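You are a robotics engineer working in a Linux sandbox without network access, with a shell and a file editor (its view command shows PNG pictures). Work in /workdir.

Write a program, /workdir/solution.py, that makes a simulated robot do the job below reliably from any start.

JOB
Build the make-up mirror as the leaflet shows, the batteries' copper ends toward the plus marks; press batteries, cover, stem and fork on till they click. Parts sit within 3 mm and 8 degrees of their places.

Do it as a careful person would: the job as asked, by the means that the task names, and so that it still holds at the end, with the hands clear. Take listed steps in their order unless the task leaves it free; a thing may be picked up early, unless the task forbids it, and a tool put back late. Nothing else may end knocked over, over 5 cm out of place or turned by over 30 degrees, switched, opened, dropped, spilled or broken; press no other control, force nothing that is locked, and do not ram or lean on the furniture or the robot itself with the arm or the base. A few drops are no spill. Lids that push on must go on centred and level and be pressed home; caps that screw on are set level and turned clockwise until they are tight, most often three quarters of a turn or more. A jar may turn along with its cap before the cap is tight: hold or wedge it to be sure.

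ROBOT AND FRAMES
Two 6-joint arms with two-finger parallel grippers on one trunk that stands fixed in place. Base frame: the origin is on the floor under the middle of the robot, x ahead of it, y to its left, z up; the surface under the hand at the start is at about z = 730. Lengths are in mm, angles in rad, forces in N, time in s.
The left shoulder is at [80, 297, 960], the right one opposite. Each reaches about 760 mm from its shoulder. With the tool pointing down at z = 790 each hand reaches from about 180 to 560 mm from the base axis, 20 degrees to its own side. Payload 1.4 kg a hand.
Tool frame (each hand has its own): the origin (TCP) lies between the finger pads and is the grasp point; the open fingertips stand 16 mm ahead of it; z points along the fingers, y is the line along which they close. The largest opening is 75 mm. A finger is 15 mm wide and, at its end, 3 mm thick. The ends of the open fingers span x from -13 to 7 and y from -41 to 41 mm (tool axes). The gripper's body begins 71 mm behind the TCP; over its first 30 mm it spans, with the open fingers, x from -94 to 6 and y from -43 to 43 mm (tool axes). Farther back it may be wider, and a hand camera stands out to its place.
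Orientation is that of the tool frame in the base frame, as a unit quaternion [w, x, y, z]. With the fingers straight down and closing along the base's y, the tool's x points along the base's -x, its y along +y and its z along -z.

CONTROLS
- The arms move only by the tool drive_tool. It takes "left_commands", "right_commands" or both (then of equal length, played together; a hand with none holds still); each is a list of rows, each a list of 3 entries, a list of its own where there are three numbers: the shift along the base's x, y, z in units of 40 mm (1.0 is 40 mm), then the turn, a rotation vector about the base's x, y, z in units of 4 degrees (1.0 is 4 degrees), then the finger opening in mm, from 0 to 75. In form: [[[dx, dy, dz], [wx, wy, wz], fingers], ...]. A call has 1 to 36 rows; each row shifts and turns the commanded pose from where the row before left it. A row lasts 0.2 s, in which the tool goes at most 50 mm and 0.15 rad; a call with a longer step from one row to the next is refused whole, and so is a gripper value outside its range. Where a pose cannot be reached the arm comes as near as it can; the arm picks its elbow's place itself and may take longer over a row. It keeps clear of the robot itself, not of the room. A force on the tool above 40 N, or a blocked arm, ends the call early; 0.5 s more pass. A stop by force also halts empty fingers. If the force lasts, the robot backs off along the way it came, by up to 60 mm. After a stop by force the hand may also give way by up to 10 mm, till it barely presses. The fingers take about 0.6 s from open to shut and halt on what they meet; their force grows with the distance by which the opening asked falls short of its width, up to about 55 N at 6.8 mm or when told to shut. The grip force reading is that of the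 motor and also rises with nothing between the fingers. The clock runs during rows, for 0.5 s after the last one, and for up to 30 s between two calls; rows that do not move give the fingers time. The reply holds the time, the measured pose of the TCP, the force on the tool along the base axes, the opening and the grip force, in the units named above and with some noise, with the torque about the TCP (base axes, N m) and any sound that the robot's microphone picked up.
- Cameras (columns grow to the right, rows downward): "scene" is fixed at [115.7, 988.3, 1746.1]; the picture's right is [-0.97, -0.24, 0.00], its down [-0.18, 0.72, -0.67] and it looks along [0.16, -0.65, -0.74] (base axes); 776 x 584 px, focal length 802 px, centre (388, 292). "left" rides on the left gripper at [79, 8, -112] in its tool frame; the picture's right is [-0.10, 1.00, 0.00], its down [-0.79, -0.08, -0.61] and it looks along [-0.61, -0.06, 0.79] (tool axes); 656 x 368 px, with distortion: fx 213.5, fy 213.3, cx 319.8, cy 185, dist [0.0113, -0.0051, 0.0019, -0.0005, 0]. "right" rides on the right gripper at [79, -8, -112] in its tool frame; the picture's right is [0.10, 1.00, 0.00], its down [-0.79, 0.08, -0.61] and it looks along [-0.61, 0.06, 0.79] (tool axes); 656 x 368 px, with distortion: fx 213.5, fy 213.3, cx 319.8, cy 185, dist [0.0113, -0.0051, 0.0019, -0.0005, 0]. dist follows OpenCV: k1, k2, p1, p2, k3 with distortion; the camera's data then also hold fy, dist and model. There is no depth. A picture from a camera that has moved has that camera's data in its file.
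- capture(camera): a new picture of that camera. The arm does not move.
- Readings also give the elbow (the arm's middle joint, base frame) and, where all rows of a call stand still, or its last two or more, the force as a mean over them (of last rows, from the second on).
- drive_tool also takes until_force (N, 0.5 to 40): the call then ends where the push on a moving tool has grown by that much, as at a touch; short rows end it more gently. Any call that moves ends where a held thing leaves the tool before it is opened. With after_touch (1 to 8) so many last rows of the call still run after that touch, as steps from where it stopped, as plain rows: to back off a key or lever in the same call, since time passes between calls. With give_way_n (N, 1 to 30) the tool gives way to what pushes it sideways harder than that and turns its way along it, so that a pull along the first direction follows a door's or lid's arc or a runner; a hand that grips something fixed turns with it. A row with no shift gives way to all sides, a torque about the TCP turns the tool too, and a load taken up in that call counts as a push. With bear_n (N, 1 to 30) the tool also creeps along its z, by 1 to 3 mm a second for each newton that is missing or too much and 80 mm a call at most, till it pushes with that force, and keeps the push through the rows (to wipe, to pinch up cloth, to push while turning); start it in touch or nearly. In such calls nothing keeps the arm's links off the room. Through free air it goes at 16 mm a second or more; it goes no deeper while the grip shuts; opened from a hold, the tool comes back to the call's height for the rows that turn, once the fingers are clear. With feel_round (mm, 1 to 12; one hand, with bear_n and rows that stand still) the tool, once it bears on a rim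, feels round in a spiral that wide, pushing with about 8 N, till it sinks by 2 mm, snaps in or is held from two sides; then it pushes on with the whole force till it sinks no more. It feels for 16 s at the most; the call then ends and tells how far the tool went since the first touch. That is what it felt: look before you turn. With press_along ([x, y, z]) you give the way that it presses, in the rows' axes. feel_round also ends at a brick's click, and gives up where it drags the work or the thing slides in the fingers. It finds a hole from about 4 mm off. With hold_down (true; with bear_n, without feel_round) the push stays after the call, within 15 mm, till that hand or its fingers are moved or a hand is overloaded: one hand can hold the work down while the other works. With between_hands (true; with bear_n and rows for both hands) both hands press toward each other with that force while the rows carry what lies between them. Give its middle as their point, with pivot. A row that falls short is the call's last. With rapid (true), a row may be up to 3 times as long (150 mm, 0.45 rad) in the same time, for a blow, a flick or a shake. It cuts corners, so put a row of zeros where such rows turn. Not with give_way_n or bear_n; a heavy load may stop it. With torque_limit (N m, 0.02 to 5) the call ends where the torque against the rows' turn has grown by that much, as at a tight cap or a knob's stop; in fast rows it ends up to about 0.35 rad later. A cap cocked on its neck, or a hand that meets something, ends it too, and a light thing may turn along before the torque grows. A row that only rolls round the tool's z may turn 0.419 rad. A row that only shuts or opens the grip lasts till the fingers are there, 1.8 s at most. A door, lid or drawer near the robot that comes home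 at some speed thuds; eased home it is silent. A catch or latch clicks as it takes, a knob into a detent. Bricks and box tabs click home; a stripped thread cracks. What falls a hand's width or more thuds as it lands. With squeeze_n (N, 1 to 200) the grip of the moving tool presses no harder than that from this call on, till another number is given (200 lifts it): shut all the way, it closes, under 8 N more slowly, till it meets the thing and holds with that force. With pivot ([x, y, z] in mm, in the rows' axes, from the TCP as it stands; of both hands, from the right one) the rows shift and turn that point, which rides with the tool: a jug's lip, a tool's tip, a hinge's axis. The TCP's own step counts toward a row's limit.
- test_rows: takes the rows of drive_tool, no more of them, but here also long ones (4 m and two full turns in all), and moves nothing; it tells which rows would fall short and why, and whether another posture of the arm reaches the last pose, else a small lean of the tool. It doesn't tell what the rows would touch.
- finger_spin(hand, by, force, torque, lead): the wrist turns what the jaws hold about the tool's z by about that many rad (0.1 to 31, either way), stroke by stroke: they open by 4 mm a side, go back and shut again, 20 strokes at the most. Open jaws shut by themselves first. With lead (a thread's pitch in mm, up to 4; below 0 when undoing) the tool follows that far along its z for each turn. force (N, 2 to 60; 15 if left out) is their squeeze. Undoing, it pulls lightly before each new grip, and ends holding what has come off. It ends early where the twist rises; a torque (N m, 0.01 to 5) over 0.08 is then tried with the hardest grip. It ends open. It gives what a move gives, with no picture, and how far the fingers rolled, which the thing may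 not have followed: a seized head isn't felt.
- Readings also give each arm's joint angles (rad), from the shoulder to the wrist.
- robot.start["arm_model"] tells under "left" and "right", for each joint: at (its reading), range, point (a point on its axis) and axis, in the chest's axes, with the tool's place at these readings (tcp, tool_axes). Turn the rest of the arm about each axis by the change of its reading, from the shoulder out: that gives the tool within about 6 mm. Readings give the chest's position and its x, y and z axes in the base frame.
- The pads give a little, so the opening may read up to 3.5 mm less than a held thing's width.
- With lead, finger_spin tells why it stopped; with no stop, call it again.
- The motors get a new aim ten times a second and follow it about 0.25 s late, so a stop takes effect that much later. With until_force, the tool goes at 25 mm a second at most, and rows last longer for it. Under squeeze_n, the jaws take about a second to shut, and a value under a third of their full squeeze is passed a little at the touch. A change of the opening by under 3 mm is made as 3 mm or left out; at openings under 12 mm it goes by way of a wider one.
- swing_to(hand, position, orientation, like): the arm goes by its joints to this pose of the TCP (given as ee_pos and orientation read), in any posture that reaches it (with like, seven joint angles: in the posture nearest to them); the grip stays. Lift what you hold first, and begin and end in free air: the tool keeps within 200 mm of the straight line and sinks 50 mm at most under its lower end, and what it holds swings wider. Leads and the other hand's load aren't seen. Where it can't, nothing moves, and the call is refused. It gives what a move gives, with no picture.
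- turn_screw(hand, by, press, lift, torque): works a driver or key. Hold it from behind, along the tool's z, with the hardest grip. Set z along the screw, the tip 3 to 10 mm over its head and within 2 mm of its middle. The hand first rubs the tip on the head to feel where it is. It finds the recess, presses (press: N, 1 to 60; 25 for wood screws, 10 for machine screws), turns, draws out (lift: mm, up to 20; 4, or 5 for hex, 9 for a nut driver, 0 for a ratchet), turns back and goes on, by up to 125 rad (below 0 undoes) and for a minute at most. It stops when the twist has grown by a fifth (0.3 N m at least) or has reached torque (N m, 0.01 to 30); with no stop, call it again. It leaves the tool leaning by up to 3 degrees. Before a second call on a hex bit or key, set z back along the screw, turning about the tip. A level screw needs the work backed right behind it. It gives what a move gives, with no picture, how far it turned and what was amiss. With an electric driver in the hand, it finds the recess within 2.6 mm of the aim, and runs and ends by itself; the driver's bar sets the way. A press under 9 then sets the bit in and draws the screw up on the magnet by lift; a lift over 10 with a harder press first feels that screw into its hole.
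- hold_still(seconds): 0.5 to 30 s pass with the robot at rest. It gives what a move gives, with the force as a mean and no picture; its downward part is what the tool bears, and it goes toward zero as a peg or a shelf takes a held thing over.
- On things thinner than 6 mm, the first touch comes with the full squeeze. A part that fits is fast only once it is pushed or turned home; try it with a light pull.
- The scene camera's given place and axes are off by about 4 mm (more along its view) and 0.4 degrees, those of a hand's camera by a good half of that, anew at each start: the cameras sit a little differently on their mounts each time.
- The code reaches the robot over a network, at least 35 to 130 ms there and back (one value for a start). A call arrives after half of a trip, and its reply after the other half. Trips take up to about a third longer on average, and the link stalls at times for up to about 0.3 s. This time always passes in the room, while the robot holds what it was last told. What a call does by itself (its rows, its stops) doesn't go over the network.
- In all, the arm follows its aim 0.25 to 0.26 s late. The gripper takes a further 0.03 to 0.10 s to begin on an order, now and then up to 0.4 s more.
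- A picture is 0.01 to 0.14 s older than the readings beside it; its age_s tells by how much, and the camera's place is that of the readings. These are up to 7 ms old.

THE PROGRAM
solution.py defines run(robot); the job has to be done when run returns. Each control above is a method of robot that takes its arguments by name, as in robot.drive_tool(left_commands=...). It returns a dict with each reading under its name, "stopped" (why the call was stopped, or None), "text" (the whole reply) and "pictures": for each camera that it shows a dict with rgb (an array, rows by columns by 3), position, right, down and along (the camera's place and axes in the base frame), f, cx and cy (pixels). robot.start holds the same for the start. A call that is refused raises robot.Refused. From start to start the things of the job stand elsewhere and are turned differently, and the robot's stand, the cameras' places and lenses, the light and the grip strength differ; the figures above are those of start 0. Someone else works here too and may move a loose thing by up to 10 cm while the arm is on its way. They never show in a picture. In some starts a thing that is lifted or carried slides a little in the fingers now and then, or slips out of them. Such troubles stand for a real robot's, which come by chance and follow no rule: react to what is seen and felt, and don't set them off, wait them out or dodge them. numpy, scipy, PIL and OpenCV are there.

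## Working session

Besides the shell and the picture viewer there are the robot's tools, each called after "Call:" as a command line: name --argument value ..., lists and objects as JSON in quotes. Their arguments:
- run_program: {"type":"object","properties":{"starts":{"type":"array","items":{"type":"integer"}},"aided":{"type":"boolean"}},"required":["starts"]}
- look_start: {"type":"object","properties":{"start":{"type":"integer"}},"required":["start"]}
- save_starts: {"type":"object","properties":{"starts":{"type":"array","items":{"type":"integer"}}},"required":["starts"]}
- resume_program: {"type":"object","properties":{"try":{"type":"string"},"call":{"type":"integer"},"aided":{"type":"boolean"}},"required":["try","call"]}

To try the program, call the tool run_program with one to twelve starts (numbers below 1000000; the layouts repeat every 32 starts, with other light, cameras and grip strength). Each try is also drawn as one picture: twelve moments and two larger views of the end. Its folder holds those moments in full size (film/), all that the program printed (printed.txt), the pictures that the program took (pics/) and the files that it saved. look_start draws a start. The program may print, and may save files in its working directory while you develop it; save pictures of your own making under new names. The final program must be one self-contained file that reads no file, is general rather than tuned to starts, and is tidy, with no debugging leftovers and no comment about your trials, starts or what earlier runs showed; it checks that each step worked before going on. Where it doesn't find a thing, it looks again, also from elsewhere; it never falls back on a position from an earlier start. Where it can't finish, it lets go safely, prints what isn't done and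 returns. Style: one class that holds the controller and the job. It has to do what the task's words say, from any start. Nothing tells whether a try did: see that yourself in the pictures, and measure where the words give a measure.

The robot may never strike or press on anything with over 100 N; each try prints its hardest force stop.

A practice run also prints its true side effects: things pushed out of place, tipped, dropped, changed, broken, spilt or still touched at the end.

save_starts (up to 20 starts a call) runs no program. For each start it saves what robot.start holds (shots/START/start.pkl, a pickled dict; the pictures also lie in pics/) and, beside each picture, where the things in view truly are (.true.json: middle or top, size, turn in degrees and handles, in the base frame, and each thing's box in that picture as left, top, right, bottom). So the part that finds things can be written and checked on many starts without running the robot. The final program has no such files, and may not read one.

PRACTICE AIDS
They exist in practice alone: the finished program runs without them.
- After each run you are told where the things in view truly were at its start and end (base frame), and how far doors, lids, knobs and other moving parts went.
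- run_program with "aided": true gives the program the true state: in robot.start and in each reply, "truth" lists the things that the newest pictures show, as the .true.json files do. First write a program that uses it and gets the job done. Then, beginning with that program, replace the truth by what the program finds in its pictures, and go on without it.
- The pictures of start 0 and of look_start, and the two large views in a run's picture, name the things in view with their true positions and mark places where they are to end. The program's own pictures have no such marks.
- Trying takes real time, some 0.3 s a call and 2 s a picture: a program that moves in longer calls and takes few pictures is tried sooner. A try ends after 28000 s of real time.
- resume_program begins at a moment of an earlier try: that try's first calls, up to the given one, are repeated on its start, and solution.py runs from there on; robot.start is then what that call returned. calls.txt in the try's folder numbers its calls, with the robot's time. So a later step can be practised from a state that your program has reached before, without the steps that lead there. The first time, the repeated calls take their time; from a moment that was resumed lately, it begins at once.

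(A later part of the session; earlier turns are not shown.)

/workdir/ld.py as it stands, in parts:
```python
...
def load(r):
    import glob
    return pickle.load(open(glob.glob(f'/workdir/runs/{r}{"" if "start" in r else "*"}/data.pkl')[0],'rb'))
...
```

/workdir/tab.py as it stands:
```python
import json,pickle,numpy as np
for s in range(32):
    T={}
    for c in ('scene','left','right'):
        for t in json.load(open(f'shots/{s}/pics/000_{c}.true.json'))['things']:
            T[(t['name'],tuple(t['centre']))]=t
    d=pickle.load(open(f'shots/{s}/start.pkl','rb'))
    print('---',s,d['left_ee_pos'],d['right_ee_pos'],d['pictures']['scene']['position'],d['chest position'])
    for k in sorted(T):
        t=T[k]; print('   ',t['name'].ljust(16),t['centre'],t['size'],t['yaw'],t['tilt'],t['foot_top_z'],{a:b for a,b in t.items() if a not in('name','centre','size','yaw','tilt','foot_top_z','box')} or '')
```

```bash
cd /workdir && cat src/d_motion.py src/e_look.py
```

```text
# What is learnt about the robot and the room as the job goes on, as one vector with its covariance: for each arm the
# error of its foot, of its joints' zeros and of its camera's mount, and a stray error of the joints that fades as they
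# move; then how far the board, the base and each part lie from where they were first put down in the model.
FOOT, ZERO, MOUNT, STRAY = ({h: slice(24 * i + 6 * k, 24 * i + 6 * k + 6) for i, h in enumerate(HANDS)} for k in range(4))
PLACE = {name: slice(48 + 6 * i, 54 + 6 * i) for i, name in enumerate(('board', 'base', *PARTS))}
STRAY_SPREAD = np.array([0.07, 0.07, 0.08, 0.13, 0.13, 0.13]) * DEG
ARM_GUESS = np.r_[0, 0, 0, 0, -0.8 * DEG, np.zeros(19)]
ARM_ROOT = np.diag(np.r_[4.5, 5, 2.5, np.array([0.3, 0.3, 0.1, 0.6, 0.5, 0.5, 2.6, 1.5, 2.4]) * DEG, 1.7, 1.7, 2.2, [0.2 * DEG] * 3, STRAY_SPREAD])
ARM_ROOT[[0, 2], 9] = 6.5, -1.2


def spread(place, angle):
    """A spread for each of a pose's six values, from mm and degrees; each may be one number or three."""
    return np.r_[place + np.zeros(3), angle * np.full(3, DEG)]


class Failure(Exception):
    """A step did not work out."""


class MirrorBuilder:
    """The controller and the job."""

    def __init__(self, robot):
        self.robot = robot
        self.reply = robot.start
        self.random = np.random.default_rng(0)
        self.state = np.r_[ARM_GUESS, ARM_GUESS, np.zeros(6 * len(PLACE))]
        self.doubt = np.zeros((len(self.state),) * 2)
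        self.doubt[:24, :24] = self.doubt[24:48, 24:48] = ARM_ROOT @ ARM_ROOT.T
        self.commanded = {h: self.read_pose(h) for h in HANDS}
        self.order = {h: backward(h, self.commanded[h]) for h in HANDS}
        self.bias = {h: BALANCE.copy() for h in HANDS}
        self.heading = {h: np.zeros(6) for h in HANDS}
        self.last_seen_at = {h: self.motors(h) for h in HANDS}
        self.opening = {h: 75.0 for h in HANDS}
        self.grips = {kind: grips(kind) for kind in ALIKE}
        self.things = {}
        self.hold = None
        self.seat_of = {'first battery': ('base', shift(-64, 13, 33)), 'second battery': ('base', shift(-64, -13, 33)),
                        'cover': ('base', shift(-64, 0, 22)), 'dish': ('base', shift(64, 0, 22)), 'stem': ('base', shift(z=22)),
                        'fork': ('stem', shift(z=84)), 'mirror': ('fork', shift(z=84))}
        self.put('stand', 'stand', np.eye(4))
        self.mount = {}
        for h in HANDS:
            picture = robot.capture(camera=h)['pictures'][h]
            axes = Rotation.from_matrix(np.array([picture[k] for k in ('right', 'down', 'along')]).T)
            self.mount[h] = inverse(self.commanded[h]) @ pose(axes.as_matrix(), picture['position'])

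    # ------------------------------------------------------------ where the arms are

    def read_pose(self, hand):
        w, x, y, z = self.reply[hand + '_orientation']
        return pose(Rotation.from_quat([x, y, z, w]).as_matrix(), self.reply[hand + '_ee_pos'])

    def motors(self, hand):
        """The joint readings, refined by the reading of the tool's place, which has more digits."""
        q = joints_from_reading(hand, self.reply[hand + '_joint angles'])
        at = forward(hand, q)[:3, 3]
        J = jacobian(hand, q, at)[:3]
        return q + J.T @ np.linalg.solve(J @ J.T + 2e4 * np.eye(3), self.reply[hand + '_ee_pos'] - at)

    def gap(self, hand):
        return self.reply[hand + '_finger_gap']

    def bent(self, hand):
        """The motors' angles with what the links bend beyond them."""
        q = self.motors(hand)
        lag = self.order[hand] - q
        lag[0] = np.clip(lag[0], -0.6 * DEG, 0.6 * DEG)
        return q + droop(hand, q) - GIVE * lag

    def posture(self, hand):
        """The true angles of the joints."""
        return self.bent(hand) + self.state[ZERO[hand]] + self.state[STRAY[hand]]

    def foot(self, hand, state=None):
        at = shift(*SHOULDER[hand])
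        return at @ twist((self.state if state is None else state)[..., FOOT[hand]]) @ inverse(at)

    def tool(self, hand, q=None):
        """The true pose of the tool, now or in the postures q."""
        return self.foot(hand) @ forward(hand, self.posture(hand) if q is None else q)

    def solve(self, hand, T):
        return backward(hand, inverse(self.foot(hand)) @ T)

    def eye(self, hand, state=None):
        """The camera's pose in the tool's frame."""
        return self.mount[hand] @ twist((self.state if state is None else state)[..., MOUNT[hand]])

    # ------------------------------------------------------------ where the things are

    def put(self, name, kind, T, doubt=None, anchor=None):
        """Starts afresh on a thing's pose. It rides on its anchor, a hand or a thing; the doubt is along the room's axes."""
        self.things[name] = Record(kind=kind, anchor=anchor, home=inverse(self.where(anchor)) @ T)
        if name in PLACE:
            at = PLACE[name]
            self.state[at] = self.doubt[at, :] = self.doubt[:, at] = 0
            self.loosen(name, doubt)

    def loosen(self, name, doubt):
        """Allows for a thing's having shifted along the room's axes and turned about its middle by about so much."""
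        T = self.where(name)
        middle = shift(*middle_of(self.things[name].kind, T))
        root = untwist(inverse(T) @ middle @ twist(np.diag(doubt) * 1e-3) @ inverse(middle) @ T).T * 1e3
        self.doubt[PLACE[name], PLACE[name]] += root @ root.T

    def where(self, name, state=None, bents=None):
        """The pose in the room of a thing or of a hand's tool: as known now, or for other states and readings."""
        state = self.state if state is None else state
        if name is None:
            return np.eye(4)
        if name in HANDS:
            q = (bents[name] if bents else self.bent(name)) + state[..., ZERO[name]] + state[..., STRAY[name]]
            return self.foot(name, state) @ forward(name, q)
        return self.where(self.things[name].anchor, state, bents) @ self.on_anchor(name, state)

    def on_anchor(self, name, state=None):
        home = self.things[name].home
        return home @ twist((self.state if state is None else state)[..., PLACE[name]]) if name in PLACE else home

    def held(self, hand):
        """The name of what the hand holds, or None."""
        return next((name for name, thing in self.things.items() if thing.anchor == hand), None)

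    def scenery(self, *but):
        """The shapes and poses of the things that are not in a hand, by name."""
        return {name: (SHAPES[t.kind], self.where(name)) for name, t in self.things.items() if t.anchor not in HANDS and name not in but}

    # ------------------------------------------------------------ keeping clear

    def load(self, hand):
        """The balls that ride on the tool: the hand's own, and points on what it holds."""
        name = self.held(hand)
        if name is None:
            return hand_balls(hand, self.opening[hand])
        return np.vstack([hand_balls(hand, self.gap(hand)), surface_balls(self.things[name].kind, self.on_anchor(name))])

    def balls(self, hand, q, on_tool):
        centres, radii = arm_balls(hand, q, on_tool)
        return carry(self.foot(hand), centres), radii

    def clearance(self, hand, q, on_tool=None, scenery=None, alone=False, cap=35.0, give=0.0):
        """For each posture, how far the arm is from the table and the board (lowered by give), from the things,
        from its own shoulder and, unless alone, from the other arm."""
        centres, radii = self.balls(hand, q, self.load(hand) if on_tool is None else on_tool)
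        least = np.minimum((centres[..., 2] - radii).min(-1) - TABLE + give, cap)
        for name, (shape, T) in (self.scenery() if scenery is None else scenery).items():
            T = shift(z=-give) @ T if name == 'board' else T
            corners = carry(T, shape.corners)
            near = ((centres > corners.min(0) - cap - radii[:, None]) & (centres < corners.max(0) + cap + radii[:, None])).all(-1)
            i, j = np.nonzero(near)
            local = carry(inverse(T), centres[i, j])
            near = np.maximum(local - shape.high, shape.low - local).max(1) - radii[j] < least[i]
            i, j, local = i[near], j[near], local[near]
            for k in range(0, len(i), 20000):
                np.minimum.at(least, i[k:k + 20000], distance(shape, local[k:k + 20000]) - radii[j[k:k + 20000]])
        few = np.flatnonzero((radii > 12) | (np.arange(len(radii)) % 7 == 0))
        low, outer = few[few < len(ARM_BALLS[1])], few[few >= len(ARM_BALLS[1]) + len(ARM_BALLS[2])]
        apart = norm(centres[:, low, None] - centres[:, None, outer]) - radii[low, None] - radii[outer]
        least = np.minimum(least, np.where(apart < 0, apart, cap).min((1, 2)))
        if not alone:
            other = other_hand(hand)
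            theirs, their_radii = self.balls(other, self.posture(other), self.load(other))
            for k in np.flatnonzero((their_radii > 12) | (np.arange(len(theirs)) % 7 == 0)):
                least = np.minimum(least, (norm(centres[:, few] - theirs[k]) - radii[few]).min(-1) - their_radii[k] - 25)
        return least

    def between(self, hand, a, b, step=35.0):
        """Postures from a (left out) to b, such that the tool goes at most about so far from one to the next."""
        T = forward(hand, a + np.linspace(0, 1, 13)[:, None] * (b - a))
        d = untwist(inverse(T[:-1]) @ T[1:])
        count = int(np.ceil(max(norm(d[:, :3]).max(), norm(d[:, 3:]).max() * 320, 0.01) * 12 / step))
        return a + np.linspace(0, 1, count + 1)[1:, None] * (b - a)

    def route(self, hand, goal, margin=28.0):
        """Postures by way of which the arm gets to the goal with room to spare, or None."""
        start, on_tool, scenery = self.posture(hand), self.load(hand), self.scenery()
        ends = np.array([start, goal])
        room, tips = self.clearance(hand, ends), self.tool(hand, ends)[:, :3, 3]
        if room[1] < 0:
            return None

        def free(a, b):
            path = self.between(hand, a, b, 20)
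            away = norm(self.tool(hand, path)[:, None, :3, 3] - tips)
            return (self.clearance(hand, path, on_tool, scenery) >= np.minimum(margin, (room - 2 + 0.2 * away).min(1))).all()

        if free(start, goal):
            return [goal]
        blend = self.random.choice([0, 0, 0.3, 0.5, 0.7, 1, 1], (500, 1))
        raised = self.random.uniform(0, 1, (500, 1))
        vias = start + blend * (goal - start) + self.random.normal(size=(500, 6)) * 0.35 * raised
        vias[:, 1:3] += raised * (np.array([0.0, 1.5]) - vias[:, 1:3])
        vias = np.vstack([vias, *(self.solve(hand, shift(z=steps(20, 120, 20)) @ T) for T in self.tool(hand, ends))])
        vias = vias[leeway(vias) > -0.02]
        vias = vias[self.clearance(hand, vias, on_tool, scenery) >= margin]
        firsts, lasts = (list(islice((v for v in vias[np.argsort(norm(vias - end) + 0.7 * norm(vias - far))[:120:3]] if free(end, v)), 10))
                         for end, far in ((start, goal), (goal, start)))
        ways = [[a, goal] for a in firsts] + [[b, goal] for b in lasts] + [[a, b, goal] for a in firsts for b in lasts]
        ways += [[a, HIGH + (swing, 0, 0, 0, 0, 0), b, goal] for a in firsts[:3] for b in lasts[:3] for swing in (a[0], b[0])]
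        for way in sorted(ways, key=lambda w: norm(np.diff([start] + w, axis=0)).sum() + 0.1 * len(w)):
            if all(free(a, b) for a, b in zip([start] + way, way)):
                return way
        return None

    # ------------------------------------------------------------ moving

    def send(self, hand, orders, opening=None, rest=1, **options):
        """Sends these angles to the motors, one set a row; tells whether all rows ran."""
        if opening is not None:
            self.opening[hand] = float(np.clip(opening, 0, 75))
        rows = []
        for goal in list(orders) + [None] * rest:
            goal = self.order[hand] if goal is None else np.clip(goal, LOWEST - SLACK, HIGHEST + SLACK)
            for q in self.between(hand, self.order[hand], goal, 45):
                T, last = forward(hand, q), self.commanded[hand]
                turned = Rotation.from_matrix(T[:3, :3] @ last[:3, :3].T).as_rotvec()
                rows.append([((T[:3, 3] - last[:3, 3]) / 40).tolist(), (turned / (4 * DEG)).tolist(), self.opening[hand]])
                self.order[hand], self.commanded[hand] = q, T
        for k in range(0, len(rows), 36):
            self.reply = self.robot.drive_tool(**{hand + '_commands': rows[k:k + 36]}, **options)
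            self.note(hand)
            if self.reply['stopped']:
                self.commanded[hand] = self.read_pose(hand)
                self.order[hand] = backward(hand, self.commanded[hand])
                return False
        return True

    def orders(self, hand, path):
        """What the motors have to be told so that the joints, against their friction, follow the path."""
        orders, last = [], self.posture(hand)
        for q in path:
            moves = np.abs(q - last) > 0.12 * DEG
            self.heading[hand] = np.where(moves, np.sign(q - last), self.heading[hand])
            last = np.where(moves, q, last)
            orders.append(self.motor_angles(hand, q) + self.bias[hand] + FRICTION * (1 + GIVE) * self.heading[hand])
        return orders

    def motor_angles(self, hand, q):
        return q - self.state[ZERO[hand]] - self.state[STRAY[hand]] - droop(hand, q)

    def follow(self, hand, path, opening=None, learn=0.7, **options):
        """Follows the postures of a path through free air, and learns from how far each joint fell short."""
        moved = np.abs(path[-1] - self.posture(hand)) > 0.12 * DEG
        if not self.send(hand, self.orders(hand, path), opening, **options):
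            raise Failure('the %s arm was stopped: %s' % (hand, self.reply['stopped']))
        self.bias[hand] += learn * moved * np.clip(path[-1] - self.posture(hand), -4 * DEG, 4 * DEG)

    def line(self, hand, start, goal, step):
        """The postures on the tool's straight way from one pose (left out) to another."""
        d = untwist(inverse(start) @ goal)
        count = int(max(norm(d[:3]), 200 * norm(d[3:])) / step) + 1
        return self.solve(hand, start @ twist(np.linspace(0, 1, count + 1)[1:, None] * d))

    def glide(self, hand, T, step=5.0, **options):
        self.follow(hand, self.line(hand, self.tool(hand), T, step), **options)

    def travel(self, hand, goal, opening=None):
        way = self.route(hand, goal)
        if way is None and self.park(other_hand(hand)):
            way = self.route(hand, goal)
        if way is None:
            raise Failure('no free way for the %s arm' % hand)
        legs = [self.between(hand, a, b) for a, b in zip([self.posture(hand)] + way, way)]
        last = self.between(hand, legs[-1][-2] if len(legs[-1]) > 1 else ([self.posture(hand)] + way)[-2], goal, 12)
        self.follow(hand, np.vstack([np.vstack(legs)[:-1], last]), opening)

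    def park(self, hand):
        """Takes an arm out of the other's way; tells whether it had to move."""
        goal = HIGH + (0.75 if hand == 'left' else -0.75, 0, 0, 0, 0, 0)
        if np.abs(self.posture(hand) - goal).max() < 0.1 or self.route(hand, goal) is None:
            return False
        self.travel(hand, goal)
        return True

    def note(self, hand):
        pass

    # ------------------------------------------------------------ looking

    def snap(self, hand):
        """A view from where the hand is now."""
        view = make_view(self.robot.capture(camera=hand)['pictures'][hand], None)
        view.hand, view.bents, view.gaps = hand, {h: self.bent(h) for h in HANDS}, {h: self.gap(h) for h in HANDS}
        view.scores = {}
        self.aim(view)
        return view

    def camera(self, view, state):
        return self.where(view.hand, state, view.bents) @ self.eye(view.hand, state)

    def aim(self, *views):
        """Works out where views were taken from and what stood in their way."""
        for view in views:
            view.camera = self.camera(view, self.state)
            view.screens = [(h, finger_shape(view.gaps[h]), self.where(h, None, view.bents), 2.0) for h in HANDS]
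            view.screens += [(name, SHAPES[t.kind], self.where(name, None, view.bents), 1.0 if t.anchor in HANDS else -0.5)
                             for name, t in self.things.items() if t.kind in SCREENING]
            other = other_hand(view.hand)
            centres, radii = self.balls(other, view.bents[other] + self.state[ZERO[other]], hand_balls(other, 0))
            view.balls = np.c_[centres, radii][radii > 10]

    def learn(self, view, name):
        """Fits a thing in a view and corrects all that is known by it. Tells whether it is there; None if it is hidden."""
        kind = self.things[name].kind
        states = self.state + np.vstack([np.zeros(len(self.state)), 1e-4 * np.eye(len(self.state))])
        M = inverse(self.camera(view, states)) @ self.where(name, states, view.bents)
        H = untwist(inverse(M[0]) @ M[1:]).T / 1e-4
        cover = H @ self.doubt @ H.T + np.diag((spread(0.2, 0.25) if name in PARTS else spread((0.1, 0.1, 0.2), 0.03)) ** 2)
        terms = [(view, name, SHAPES[kind], M[0], np.eye(4))]
        fit = register(terms, cover, self.random)
        for wider in (2, 4):
            if fit.support >= 25 and fit.score < 1.35 * LEAST_SCORE[kind]:
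                fit = max(fit, register(terms, wider * cover, self.random), key=lambda f: f.score)
        view.scores[name] = fit.score, fit.support
        if fit.support < 25 or fit.score < LEAST_SCORE[kind]:
            return None if fit.support < 25 else False
        gain = self.doubt @ H.T @ np.linalg.inv(cover)
        self.state += gain @ untwist(fit.pose)
        self.doubt -= gain @ (cover - np.linalg.inv(np.linalg.inv(cover) + 0.5 * fit.information)) @ gain.T
        self.aim(view)
        return True

    def absorb(self, view, *names):
        """Learns from the board, the base and the named parts in a view that was taken after the arms had moved on."""
        for hand in HANDS:
            at, moved = STRAY[hand], norm(view.bents[hand] - self.last_seen_at[hand])
            if moved > 0.002:
                kept = 0.92 * np.exp(-moved / 0.6)
                self.last_seen_at[hand] = view.bents[hand]
                self.state[at] *= kept
                self.doubt[at, :] *= kept
                self.doubt[:, at] *= kept
                self.doubt[at, at] += (1 - kept ** 2) * np.diag(STRAY_SPREAD ** 2)
        self.aim(view)
        view.shows = {name: self.learn(view, name) for name in ('board', 'base', *names) if name in self.things}

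    def look(self, hand, *names):
        view = self.snap(hand)
        self.absorb(view, *names)
        return view

    def viewpoints(self, hand, target, near, far, lowest=40 * DEG, highest=90 * DEG, count=6000):
        """Random postures in which the camera has the target in the part of its picture that the fingers leave free."""
        draw = self.random.uniform
        toward = turn(2, draw(0, 2 * PI, count)) @ turn(1, PI / 2 + np.arcsin(draw(np.sin(lowest), np.sin(highest), count)))
        cameras = shift(*target) @ toward @ turn(2, draw(0, 2 * PI, count)) @ shift(z=-draw(near, far, count))
        cameras = cameras @ turn(0, -draw(0.15, 0.45, count)) @ turn(1, draw(-0.4, 0.4, count))
        q = self.solve(hand, cameras @ inverse(self.eye(hand)))
        ok = leeway(q) > 0.05
        return q[ok], cameras[ok]

    def first_free(self, hand, q, cost, margin=30.0, **options):
        """The cheapest of the postures that has room around it, or None."""
        order = np.argsort(cost)
        for k in range(0, min(len(order), 600), 60):
            chunk = order[k:k + 60]
            free = chunk[self.clearance(hand, q[chunk], **options) >= margin]
            if len(free):
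                return q[free[0]]
        return None

    # ------------------------------------------------------------ the survey

    def survey(self):
        """Finds the board, learns the errors of both arms from views of it, and returns those views."""
        self.put('unknown', 'unknown', np.eye(4))
        views = []
        for hand, side in zip(HANDS, (1, -1)):
            self.park(other_hand(hand))
            self.travel(hand, self.solve(hand, shift(310, 120 * side, 960) @ turn(1, PI)), opening=0)
            views.append(self.snap(hand))
        self.put('board', 'board', find_board(views), spread((25, 25, 0), (0, 0, 6)))
        for view in views:
            self.absorb(view)
        board = self.where('board')
        self.put('base', 'base', board @ shift(0, 20), spread((1.5, 1.5, 0), (0, 0, 0.5)), 'board')
        self.put('fittings', 'fittings', board, anchor='board')
        self.put('rack', 'rack', board @ shift(225, 85), anchor='board')
        self.put('mirror', 'mirror', board @ shift(225, 85, 59), spread(1, 1.5), 'board')
        for hand, side in zip(HANDS[::-1], (1, -1)):
            self.park(other_hand(hand))
            taken = [v.bents[hand] for v in views if v.hand == hand]
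            for along in (0, 110, 220, 290, 220, 110, 0):
                target = carry(self.where('board'), np.array([[along * side, 0, 0]]))[0]
                q, _ = self.viewpoints(hand, target, 280, 380, 48 * DEG)
                novelty = norm((q[:, None] - np.array(taken)) * (1, 1, 1, 1, 1, 0.6)).min(1)
                goal = self.first_free(hand, q, -np.minimum(novelty, 1.2) + 0.15 * norm(q - taken[-1]))
                if goal is not None and self.route(hand, goal):
                    self.travel(hand, goal)
                    views.append(self.look(hand))
                    taken.append(goal)
        return views

    def take_stock(self, views):
        """Finds the leaflet and the loose parts in the views."""
        board = self.where('board')
        self.aim(*views)
        self.put('leaflet', 'leaflet', find_leaflet(views, board, self.random), anchor='board')
        for name in ('fork', 'stem', 'dish', 'cover', 'first battery', 'second battery'):
            self.aim(*views)
            fits = seek(views, board, name, PARTS[name], self.random)
            if fits:
                self.put(name, PARTS[name], fits[0].pose, spread((2.5, 2.5, 1.5), 3), 'board')
        del self.things['unknown']
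```

```bash
cd /workdir && cat src/f_plan.py dev.py dv.py solution.py build.sh t11.py t12.py
```

```text
    # ------------------------------------------------------------ planning

    def seats(self, name):
        """The poses in which a part sits right."""
        on, place = self.seat_of[name]
        return self.where(on) @ place @ ALIKE[PARTS[name]]

    def strain(self, hand, tools, lift):
        """A cost for tool poses, by their tilt and by the joints' leeway there, when lifted and when drawn back."""
        room = leeway(self.solve(hand, np.stack([tools, shift(z=lift) @ tools, tools @ shift(z=-BACK)]))).min(0) + 0.04
        tilt = np.arccos(np.clip(-tools[..., 2, 2], -1, 1))
        return np.where(room > 0, 0.8 * tilt ** 2 + 0.06 / (np.abs(room) + 0.04), np.inf)

    def crowding(self, hand, tools, openings, lift, scenery):
        """A cost for tool poses by how near they bring the empty hand to the things around."""
        costs = np.zeros(len(tools))
        for opening in np.unique(openings):
            T, on_tool = tools[openings == opening], hand_balls(hand, opening)
            room = np.full(len(T), 9.0)
            for stop in (T, T @ shift(z=-BACK / 3), T @ shift(z=-BACK), shift(z=lift) @ T):
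                i = room > 1
                room[i] = np.minimum(room[i], self.clearance(hand, self.solve(hand, stop[i]), on_tool, scenery, True, 9.0, 4.0))
            costs[openings == opening] = np.where(room > 1, 4 / np.maximum(room, 1) - 4 / 9, np.inf)
        return costs

    def sunk(self, tools, openings):
        """How far the tools have to be drawn back so that the open fingertips stay just off the ground."""
        x, side, out = grid((-3, 7), (-1, 1), (0, 2.5))
        tips = np.stack(np.broadcast_arrays(x, side * (openings[..., None] / 2 + out), 16.0), -1)
        tips = carry(tools, tips)
        short = (ground(self.where('board'), tips) + 0.6 - tips[..., 2]).max(-1)
        return np.maximum(short, 0) / np.maximum(-tools[..., 2, 2], 0.2)

    def cheapest(self, hand, tools, openings, costs, lift, scenery):
        """Of each row of tool poses the cheapest that has room: its cost with strain and crowding, and its column."""
        tries = np.full(costs.shape, np.inf)
        ok = np.isfinite(costs)
        tries[ok] = costs[ok] + self.strain(hand, tools[ok], lift)
        best, columns = np.full(len(tools), np.inf), np.zeros(len(tools), int)
        for column in np.argsort(tries, 1).T[:8]:
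            bounds = tries[np.arange(len(column)), column]
            i = np.flatnonzero(bounds < np.minimum(best - 0.3, best.min() + 2.5))
            j = column[i]
            total = bounds[i] + self.crowding(hand, tools[i, j], openings[i, j], lift, scenery)
            columns[i], best[i] = np.where(total < best[i], j, columns[i]), np.minimum(total, best[i])
        return best, columns

    def picks(self, hand, name, T, holds, askew=False):
        """The ways to take a part that has the pose T: holds with their costs, and the tool's pose and opening for each.
        If askew, the fingers may also come at it aslant, so that it turns to them as they shut."""
        kind = PARTS[name]
        roll, yaw, more = grid(*(SLANTS[kind] if askew else ((0,), (0,))), HANDLING[kind].take * np.array([1, 0.6, 0.35]))
        depths, openings = holds['depth'][:, None], np.minimum(holds['width'][:, None] + np.rint(more), 75)
        tools = T @ holds['pose'][:, None] @ shift(z=depths) @ turn(0, roll * DEG) @ turn(2, yaw * DEG) @ shift(z=-depths)
        back = self.sunk(tools, openings)
        tools = tools @ shift(z=-back)
        costs = holds['cost'][:, None] + 0.07 * np.hypot(roll, yaw) + 1.2 * (1 - more / more.max()) + 0.15 * np.maximum(depths + back - 11, 0) ** 2
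        scenery = self.scenery(name)
        if kind != 'dish':
            scenery[name] = SHAPES[kind], T
        costs, j = self.cheapest(hand, tools, openings, np.where(depths + back < 14, costs, np.inf), HANDLING[kind].frees, scenery)
        i = np.flatnonzero(np.isfinite(costs))
        holds = holds[i]
        holds['cost'], holds['pose'] = costs[i], holds['pose'] @ shift(z=-back[i, j[i]])
        return Record(hand=hand, holds=holds, tools=tools[i, j[i]], openings=openings[i, j[i]])

    def placings(self, hand, name, places, holds, seated):
        """For each hold, the cost of letting the part go at the best of the places, and which place that is."""
        how = HANDLING[PARTS[name]]
        tools = places[None] @ holds['pose'][:, None]
        openings = np.minimum(holds['width'] + how.leave, 75)[:, None] + np.zeros(len(places))
        fine = holds['seats'][:, None] if seated else self.sunk(tools, openings) < 0.8
        return self.cheapest(hand, tools, openings, np.where(fine, holds['cost'][:, None], np.inf) + 0 * openings,
                             how.sinks + HOVER if seated else HOVER, self.scenery(name))

    def spots(self, name, count=600):
        """Poses in which the part can be set down on the board, away from all else."""
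        kind, draw = PARTS[name], self.random.uniform
        rests = np.array([rest for rest, _ in RESTS[kind]])[self.random.integers(len(RESTS[kind]), size=count)]
        if kind in ('battery', 'stem'):
            rolls = turn(0, draw(-1, 1, count) * (0.9 if kind == 'battery' else PI) * (np.abs(rests[:, 2, 3]) > 1))
            rests = shift(z=rests[:, 2, 3]) @ rolls @ shift(z=-rests[:, 2, 3]) @ rests
        spots = self.where('board') @ shift(draw(-290, 290, count), draw(-125, 125, count)) @ turn(2, draw(0, 2 * PI, count)) @ rests
        points = carry(spots, surface_balls(kind, np.eye(4))[:, :3])
        free = (np.abs(carry(inverse(self.where('board')), points)[..., :2]) < (320, 140)).all((1, 2))
        for shape, T in self.scenery(name, 'board').values():
            free[free] = distance(shape, carry(inverse(T), points[free])).min(1) > 18
        return spots[free]

    def best_move(self, name, starts, places, seated):
        moves = [Record(cost=np.inf)]
        for start in starts:
            if len(start.holds):
                costs, where = self.placings(start.hand, name, places, start.holds, seated)
                k = np.argmin(costs)
                moves.append(Record(cost=costs[k], hand=start.hand, hold=start.holds[k], tool=start.tools[k], opening=start.openings[k],
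                                    goal=places[where[k]], seated=seated))
        return min(moves, key=lambda m: m.cost)

    def best_detour(self, name, starts):
        """The best move to a spot from which the part is easier to seat."""
        grips, spots, ends = self.grips[PARTS[name]], self.spots(name), {}
        for hand in HANDS:
            costs = self.placings(hand, name, self.seats(name), grips, True)[0]
            ends[hand] = grips[np.isfinite(costs)]
            ends[hand]['cost'] = costs[np.isfinite(costs)]

        def guess(hand, holds):
            holds = holds[np.argsort(holds['cost'] + self.random.exponential(3.0, len(holds)))[:120]]
            tools = spots[:, None] @ holds['pose']
            costs = self.strain(hand, tools, HOVER) + holds['cost'] + np.where(self.sunk(tools, holds['width'] + 10) < 1.5, 0, np.inf)
            return costs.min(1, initial=99.0)

        guesses = np.min([guess(s.hand, s.holds) for s in starts], 0) + np.min([guess(h, ends[h]) for h in HANDS], 0)
        moves = [Record(cost=np.inf)]
        for spot in spots[np.argsort(guesses)[:8]]:
            moves.append(self.best_move(name, starts, spot[None], False))
            moves[-1].cost += DETOUR + min(self.picks(h, name, spot, ends[h]).holds['cost'].min(initial=30.0) for h in HANDS if len(ends[h]))
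        return min(moves, key=lambda m: m.cost)

    def plan_move(self, name):
        """The best next move of a part: with which hand and hold, and whether to its seat or to a spot on the way there."""
        kind, holder = PARTS[name], self.things[name].anchor
        best = Record(cost=np.inf)
        for askew in (False, True):
            if holder in HANDS:
                holds = np.array([self.hold])
                holds['pose'], holds['cost'] = inverse(self.on_anchor(name)), 0
                starts = [Record(hand=holder, holds=holds, tools=[None], openings=[None])]
            else:
                starts = [self.picks(h, name, self.where(name), self.grips[kind], askew) for h in HANDS]
            best = min(best, self.best_move(name, starts, self.seats(name), True), key=lambda m: m.cost)
            if best.cost > DETOUR + 1.2 and kind in RESTS and any(len(s.holds) for s in starts):
                best = min(best, self.best_detour(name, starts), key=lambda m: m.cost)
            if best.cost < 6:
                break
        if np.isinf(best.cost):
            raise Failure('no hand can move the %s' % name)
        return best
"""development wrapper: records pictures and replies"""
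from main import *
import pickle,time,copy,traceback
np.set_printoptions(suppress=True,precision=2,linewidth=170)
class Rec:
    def __init__(s,r): s.r=r;s.start=r.start;s.Refused=r.Refused;s.calls=[]
    def capture(s,**k):
        x=s.r.capture(**k);s.calls.append(('capture',k,x));return x
    def drive_tool(s,**k):
        x=s.r.drive_tool(**k);s.calls.append(('drive_tool',k,x));return x
    def __getattr__(s,n): return getattr(s.r,n)
KNOWN=('time_s','left_','right_','chest','left joints','right joints')
class Dev(MirrorBuilder):
    def __init__(s,robot):
        s.log=[];super().__init__(Rec(robot))
    def note(s,h):
        extra=[l for l in s.reply['text'].split('\n') if not l.startswith(KNOWN)]
        if extra or s.reply['stopped']: print('   TEXT',len(s.robot.calls),extra,s.reply['stopped'])
    def snap(s,h):
        v=super().snap(h);s.log.append(v);v.picture=s.robot.calls[-1][2]['pictures'][h];v.truth=s.robot.calls[-1][2].get('truth');v.call=len(s.robot.calls);return v
    def dump(s):
        views=[{k:x for k,x in vars(v).items() if k not in('image','maps','screens')} for v in s.log]
        pickle.dump(dict(views=views,state=s.state,doubt=s.doubt,mount=s.mount,things=s.things,start={k:v for k,v in s.robot.start.items() if k!='pictures'}),open('data.pkl','wb'))
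from main import *
from ld import *
import json
def given(p):
    U,_,V=np.linalg.svd(np.array([p['right'],p['down'],p['along']]).T); return pose(U@V,p['position'])
def truth(s):
    T={}
    for c in ('scene','left','right'):
        for t in json.load(open(f'/workdir/shots/{s%32}/pics/000_{c}.true.json'))['things']: T[(t['name'],tuple(t['centre']))]=t
    return list(T.values())
def draw(view,items,k=2,crop=None,at=None):
    im=cv2.resize((view.image[:,:,::-1]*255).astype(np.uint8),None,fx=k,fy=k,interpolation=cv2.INTER_CUBIC);c=None
    for name,shape,T,col in items:
        s=visible_bits(view,name,shape,inverse(view.camera)@T);u=(s.pixels+.5)*k-.5
        if c is None and len(u): c=(u.min(0)+u.max(0))/2
        for x,y in u: cv2.circle(im,(int(x*16),int(y*16)),11,col,-1,cv2.LINE_AA,4)
    if at is not None: c=project(view,carry(inverse(view.camera),np.array([at],float)))[0]*k
    if crop:
        if c is None: c=np.array(im.shape[1::-1])/2
        c=np.clip(c,0,np.array(im.shape[1::-1]))
        im=cv2.getRectSubPix(im,crop,(float(round(c[0])),float(round(c[1]))))
    return np.ascontiguousarray(im[::-1,::-1])
def save(ims,cols,scale=1,labels=None,name='a'): cv2.imwrite(f'/workdir/v/{name}.png',mont(ims,cols,scale,labels))
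np.set_printoptions(suppress=True,precision=2,linewidth=170)
import glob
class Fake:
    def __init__(s,d): s.start=d['start'];s.d=d
    def capture(s,camera):
        v=[v for v in s.d['views'] if v['hand']==camera][0];return dict(pictures={camera:v['picture']})
def replay(n,verbose=False):
    """the survey of an old run, through the present code"""
    d=load(glob.glob(f'/workdir/runs/01[456]_start{32+n%32}')[0].split('/')[-1]);s=MirrorBuilder(Fake(d));s.mount=d['mount'];s.robot=None;views=[]
    for x in d['views']:
        v=make_view(x['picture'],None);h=x['hand'];o=other_hand(h);v.hand=h;v.gaps=x['gaps'];v.scores={};v.picture=x['picture']
        v.bents={h:x['bent'],o:x['other']-d['state'][ZERO[o]]};views.append(v)
    s.aim(*views[:2]);s.put('unknown','unknown',np.eye(4))
    s.put('board','board',find_board(views[:2]),spread((25,25,0),(0,0,6)))
    for v in views[:2]: s.absorb(v)
    board=s.where('board')
    s.put('base','base',board@shift(0,20),spread((1.5,1.5,0),(0,0,.5)),'board');s.put('fittings','fittings',board,anchor='board')
    s.put('rack','rack',board@shift(225,85),anchor='board');s.put('mirror','mirror',board@shift(225,85,59),spread(1,1.5),'board')
    for v in views[2:]: s.absorb(v)
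    return s,views
def alltruth(s,views):
    T={}
    for v in views:
        for t in v.truth or []:
            key=[k for k in T if k[0]==t['name'] and (t['name']!='battery' or norm(np.array(k[1])-t['centre'])<25)]
            T[key[0] if key else (t['name'],tuple(t['centre']))]=t
    return list(T.values())
def cam_of(view): return view.camera
import sys; sys.path.insert(0,'/workdir')
from dev import *
def run(robot):
    s=Dev(robot)
    try: views=s.survey()
    except Exception: traceback.print_exc(file=sys.stdout)
    s.dump()
#!/bin/sh
cd /workdir; cat src/[a-z]_*.py > main.py
from dv import *
import sys,time
for n in map(int,sys.argv[1:]):
    t=time.time();s,views=replay(n);t1=time.time()-t;s.take_stock(views);s.grips=None
    pickle.dump(s,open(f'cache/s{n}.pkl','wb'))
    print(n,'%.0f %.0f'%(t1,time.time()-t),' '.join('%d/%d'%tuple(100*v.scores.get(k,(0,0))[0]*(v.scores.get(k,(0,0))[1]>25) for k in('board','base')) for v in views),untwist(s.on_anchor('base'))[:3],flush=True)
from dv import *
import sys,time
G={k:grips(k) for k in ALIKE}
for n in map(int,sys.argv[1:]):
    s=pickle.load(open(f'cache/s{n}.pkl','rb'));s.grips=G;out=[];t=time.time()
    for name in PARTS:
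        o=name[:4]+':'
        for k in range(3):
            try: m=s.plan_move(name)
            except Failure as e: o+='FAIL';m=Record(goal=s.seats(name)[len(s.seats(name))//2],seated=True)
            else:
                tl=lambda T:np.arccos(min(1,-T[2,2]))/DEG
                o+='%s%d/%d(%.1f)'%(m.hand[0].upper(),tl(m.tool),tl(m.goal@m.hold['pose']),m.cost)
            s.put(name,PARTS[name],m.goal,spread(1,1),'base')
            if m.seated: break
        out.append(o)
    print(n,'x%d'%s.where('base')[0,3],' '.join(out),'%.0fs'%(time.time()-t),flush=True)
```

View /workdir/start0/pics/000_scene.png

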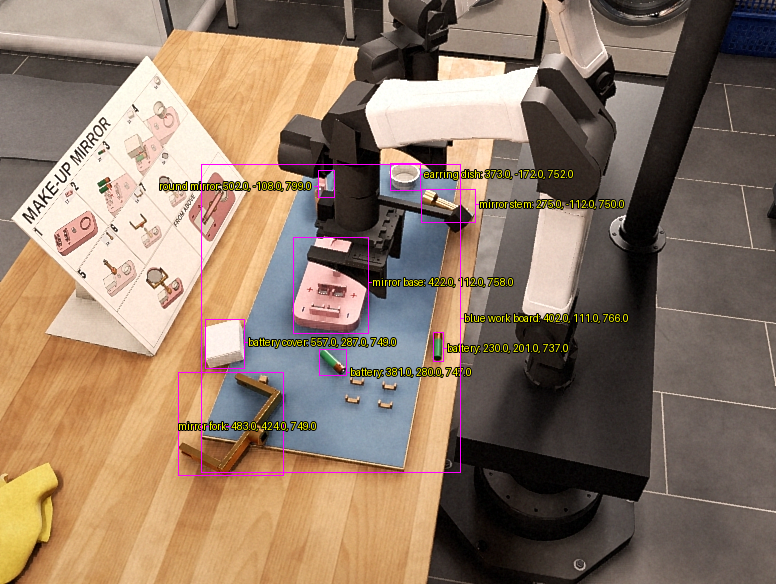

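```bash
cd /workdir && cat ld.py mont.py; ls runs runs/016* | head -50; python3 tab.py | head -40; python3 -c "
import json
for t in json.load(open('shots/0/pics/000_scene.true.json'))['things']: print(t)"
```

```text
import pickle,cv2,numpy as np
from mont import mont
def load(r):
    import glob
    return pickle.load(open(glob.glob(f'/workdir/runs/{r}{"" if "start" in r else "*"}/data.pkl')[0],'rb'))
def bgr(p): return np.ascontiguousarray(p['rgb'][:,:,::-1])
import cv2,numpy as np,sys
def mont(files,cols,scale=1.0,labels=None):
    ims=[cv2.imread(f) if isinstance(f,str) else f for f in files]
    ims=[cv2.resize(i,None,fx=scale,fy=scale,interpolation=cv2.INTER_AREA if scale<1 else cv2.INTER_CUBIC) for i in ims]
    h=max(i.shape[0] for i in ims);w=max(i.shape[1] for i in ims)
    rows=(len(ims)+cols-1)//cols
    out=np.zeros((rows*h,cols*w,3),np.uint8)
    for k,i in enumerate(ims):
        r,c=divmod(k,cols); out[r*h:r*h+i.shape[0],c*w:c*w+i.shape[1]]=i
        if labels: cv2.putText(out,str(labels[k]),(c*w+4,r*h+16),0,0.5,(0,0,255),2)
    return out
runs:
002_start1
004_start0
005_start23
006_start23
006_start26
007_start23
008_start31
009_start23
010_start23
011_start2
011_start23
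011_start26
012_start26
012_start7
013_start0
013_start20
014_start32
014_start33
014_start34
014_start35
014_start36
014_start37
014_start38
014_start39
014_start40
014_start41
014_start42
015_start43
015_start44
015_start45
015_start46
015_start47
015_start48
015_start49
015_start50
015_start51
015_start52
015_start53
016_start54
016_start55
016_start56
016_start57
016_start58
016_start59
016_start60
016_start61
016_start62
016_start63

--- 0 [295.5, 263.3, 959.8] [269.0, 1.1, 961.5] [ 115.7  988.3 1746.1] [-0.0, -0.0, 959.8]
    battery          [230.0, 201.0, 737.0] [50.0, 14.0, 14.0] -80.0 9 [729.0, 745.0] 
    battery          [381.0, 280.0, 747.0] [50.0, 14.0, 14.0] 146.0 9 [739.0, 755.0] 
    battery cover    [557.0, 287.0, 749.0] [67.0, 55.0, 24.0] 114.0 11 [730.0, 768.0] 
    blue work board  [402.0, 111.0, 766.0] [660.0, 300.0, 72.0] -86.0 0 [730.0, 802.0] 
    earring dish     [373.0, -172.0, 752.0] [57.0, 57.0, 24.0] 54.0 0 [740.0, 764.0] 
    mirror base      [422.0, 112.0, 758.0] [210.0, 110.0, 37.0] -86.0 0 [740.0, 777.0] 
    mirror fork      [483.0, 424.0, 749.0] [144.0, 26.0, 100.0] 74.0 96 [726.0, 773.0] 
    mirror stem      [275.0, -112.0, 750.0] [30.0, 30.0, 99.0] 122.0 99 [725.0, 774.0] 
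    round mirror     [502.0, -108.0, 799.0] [142.0, 14.0, 112.0] -86.0 0 [743.0, 855.0] 
--- 1 [325.4, 220.1, 960.0] [287.4, -422.6, 957.1] [-106.   597.7 1902.8] [-0.0, 0.0, 960.1]
    battery          [436.0, 136.0, 747.0] [50.0, 14.0, 14.0] 44.0 9 [739.0, 755.0] 
    battery          [436.0, 231.0, 747.0] [50.0, 14.0, 14.0] 6.0 9 [739.0, 755.0] 
    battery cover    [274.0, 255.0, 752.0] [67.0, 55.0, 24.0] 9.0 0 [740.0, 764.0] 
    blue work board  [430.0, -24.0, 766.0] [660.0, 300.0, 72.0] -84.0 0 [730.0, 802.0] 
    earring dish     [423.0, -381.0, 746.0] [57.0, 57.0, 24.0] -29.0 10 [727.0, 765.0] 
    mirror base      [450.0, -22.0, 758.0] [210.0, 110.0, 37.0] -84.0 0 [740.0, 777.0] 
    mirror fork      [506.0, 305.0, 749.0] [144.0, 26.0, 100.0] 82.0 96 [726.0, 773.0] 
    mirror stem      [376.0, -216.0, 754.0] [30.0, 30.0, 99.0] 0.0 92 [735.0, 773.0] 
    round mirror     [540.0, -238.0, 799.0] [142.0, 14.0, 112.0] -84.0 0 [743.0, 855.0] 
--- 2 [352.0, 362.1, 960.5] [312.9, -359.3, 956.6] [  94.7  -23.3 1781.4] [-0.0, 0.1, 959.9]
    battery          [209.0, 253.0, 747.0] [50.0, 14.0, 14.0] 17.0 9 [739.0, 755.0] 
    battery          [468.0, 133.0, 747.0] [50.0, 14.0, 14.0] 41.0 9 [739.0, 755.0] 
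    battery cover    [260.0, 339.0, 752.0] [67.0, 55.0, 24.0] -176.0 0 [740.0, 764.0] 
    blue work board  [355.0, 70.0, 766.0] [660.0, 300.0, 72.0] -89.0 0 [730.0, 802.0] 
    earring dish     [262.0, -217.0, 752.0] [57.0, 57.0, 24.0] 79.0 0 [740.0, 764.0] 
    mirror base      [375.0, 70.0, 758.0] [210.0, 110.0, 37.0] -89.0 0 [740.0, 777.0] 
    mirror fork      [487.0, 315.0, 749.0] [144.0, 26.0, 100.0] -15.0 96 [726.0, 773.0] 
    mirror stem      [385.0, -149.0, 754.0] [30.0, 30.0, 99.0] 70.0 92 [735.0, 773.0] 
    round mirror     [445.0, -153.0, 799.0] [142.0, 14.0, 112.0] -89.0 0 [743.0, 855.0] 
--- 3 [314.3, 241.6, 960.0] [313.8, -107.0, 960.4] [   76.4 -1252.6  1986.5] [0.1, -0.1, 960.1]
    battery          [302.0, 363.0, 747.0] [50.0, 14.0, 14.0] -108.0 9 [739.0, 755.0] 
    battery          [502.0, 151.0, 747.0] [50.0, 14.0, 14.0] 95.0 9 [739.0, 755.0] 
    battery cover    [260.0, 94.0, 752.0] [67.0, 55.0, 24.0] -179.0 0 [740.0, 764.0] 
    blue work board  [392.0, 48.0, 766.0] [660.0, 300.0, 72.0] -84.0 0 [730.0, 802.0] 
    earring dish     [280.0, -259.0, 752.0] [57.0, 57.0, 24.0] -34.0 0 [740.0, 764.0] 
    mirror base      [412.0, 51.0, 758.0] [210.0, 110.0, 37.0] -84.0 0 [740.0, 777.0] 
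    mirror fork      [479.0, 261.0, 751.0] [144.0, 26.0, 100.0] 139.0 94 [732.0, 769.0] 
    mirror stem      [247.0, -143.0, 749.0] [30.0, 30.0, 99.0] -137.0 100 [722.0, 775.0] 
    round mirror     [502.0, -166.0, 799.0] [142.0, 14.0, 112.0] -84.0 0 [743.0, 855.0] 
{'name': 'earring dish', 'centre': [373.0, -172.0, 752.0], 'size': [57.0, 57.0, 24.0], 'yaw': 54.0, 'tilt': 0, 'foot_top_z': [740.0, 764.0], 'box': [390, 163, 420, 190]}
{'name': 'round mirror', 'centre': [502.0, -108.0, 799.0], 'size': [142.0, 14.0, 112.0], 'yaw': -86.0, 'tilt': 0, 'foot_top_z': [743.0, 855.0], 'box': [318, 170, 334, 197]}
{'name': 'battery', 'centre': [230.0, 201.0, 737.0], 'size': [50.0, 14.0, 14.0], 'yaw': -80.0, 'tilt': 9, 'foot_top_z': [729.0, 745.0], 'box': [433, 332, 443, 361]}
{'name': 'battery', 'centre': [381.0, 280.0, 747.0], 'size': [50.0, 14.0, 14.0], 'yaw': 146.0, 'tilt': 9, 'foot_top_z': [739.0, 755.0], 'box': [319, 349, 346, 375]}
{'name': 'battery cover', 'centre': [557.0, 287.0, 749.0], 'size': [67.0, 55.0, 24.0], 'yaw': 114.0, 'tilt': 11, 'foot_top_z': [730.0, 768.0], 'box': [205, 319, 244, 368]}
{'name': 'mirror stem', 'centre': [275.0, -112.0, 750.0], 'size': [30.0, 30.0, 99.0], 'yaw': 122.0, 'tilt': 99, 'foot_top_z': [725.0, 774.0], 'box': [421, 189, 475, 222]}
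{'name': 'mirror fork', 'centre': [483.0, 424.0, 749.0], 'size': [144.0, 26.0, 100.0], 'yaw': 74.0, 'tilt': 96, 'foot_top_z': [726.0, 773.0], 'box': [178, 372, 283, 475]}
{'name': 'mirror base', 'centre': [422.0, 112.0, 758.0], 'size': [210.0, 110.0, 37.0], 'yaw': -86.0, 'tilt': 0, 'foot_top_z': [740.0, 777.0], 'box': [293, 237, 368, 333]}
{'name': 'blue work board', 'centre': [402.0, 111.0, 766.0], 'size': [660.0, 300.0, 72.0], 'yaw': -86.0, 'tilt': 0, 'foot_top_z': [730.0, 802.0], 'box': [201, 164, 460, 472]}Traceback (most recent call last):
  File "/workdir/tab.py", line 10, in <module>
    t=T[k]; print('   ',t['name'].ljust(16),t['centre'],t['size'],t['yaw'],t['tilt'],t['foot_top_z'],{a:b for a,b in t.items() if a not in('name','centre','size','yaw','tilt','foot_top_z','box')} or '')
            ~~~~~^^^^^^^^^^^^^^^^^^^^^^^^^^^^^^^^^^^^^^^^^^^^^^^^^^^^^^^^^^^^^^^^^^^^^^^^^^^^^^^^^^^^^^^^^^^^^^^^^^^^^^^^^^^^^^^^^^^^^^^^^^^^^^^^^^^^^^^^^^^^^^^^^^^^^^^^^^^^^^^^^^^^^^^^^^^^^^^^^^^^^^^^^
BrokenPipeError: [Errno 32] Broken pipe
```

```bash
cd /workdir && ls runs/016_start54 runs/016_start54/film; head -12 runs/016_start54/calls.txt; tail -3 runs/016_start54/calls.txt; cat runs/016_start54/printed.txt | head; ls -la runs/016_start54/*.* ; for i in 2 5 7 9 12; do python3 t12.py $i; done
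```

```text
runs/016_start54:
calls.txt
data.pkl
film
film.png
pics
printed.txt
solution.py

runs/016_start54/film:
00_0s.png
01_7s.png
02_15s.png
03_22s.png
04_28s.png
05_35s.png
06_46s.png
07_54s.png
08_60s.png
09_67s.png
10_72s.png
11_72s.png
1 0.1 s capture
2 0.2 s capture
3 4.5 s drive_tool
4 7.0 s drive_tool
5 7.1 s capture
6 11.2 s drive_tool
7 15.0 s drive_tool
8 15.0 s capture
9 18.2 s drive_tool
10 18.3 s capture
11 22.1 s drive_tool
12 22.2 s capture
35 66.8 s capture
36 72.0 s drive_tool
37 72.0 s capture
-rw-r--r-- 1 agent agent      709 Jan  1  1970 runs/016_start54/calls.txt
-rw-r--r-- 1 agent agent 11696839 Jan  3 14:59 runs/016_start54/data.pkl
-rw-r--r-- 1 agent agent  1577262 Jan  1  1970 runs/016_start54/film.png
-rw-r--r-- 1 agent agent        0 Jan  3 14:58 runs/016_start54/printed.txt
-rw-r--r-- 1 agent agent      191 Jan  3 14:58 runs/016_start54/solution.py
2 x370 firs:L1/0(1.1) seco:L10/11(1.3) cove:L1/0(1.7) dish:R0/0(0.2) stem:L50/39(2.2) fork:L26/69(2.6) mirr:R29/29(0.8) 2s
5 x492 firs:L34/36(3.3) seco:R35/36(4.0) cove:L8/7(0.7) dish:R9/10(0.2) stem:R21/70(2.2) fork:L5/0(5.4)R50/40(2.3) mirr:R30/29(1.4) 5s
7 x478 firs:L11/12(2.4) seco:L19/10(4.0) cove:L12/8(2.5) dish:R10/10(0.2) stem:R21/70(2.3) fork:R46/50(2.0) mirr:R30/30(1.4) 3s
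9 x418 firs:L13/12(4.7)L0/0(1.1) seco:R24/23(2.5) cove:R1/0(0.5) dish:R7/9(0.2) stem:L34/70(2.8) fork:R39/49(2.3) mirr:R19/19(0.7) 4s
12 x543 firs:R35/36(2.2) seco:L2/15(1.9) cove:L32/32(1.6) dish:R10/10(0.3) stem:R31/32(5.5)R20/70(2.2) fork:L13/10(4.9)L30/59(2.1) mirr:R41/40(3.5) 4s
```

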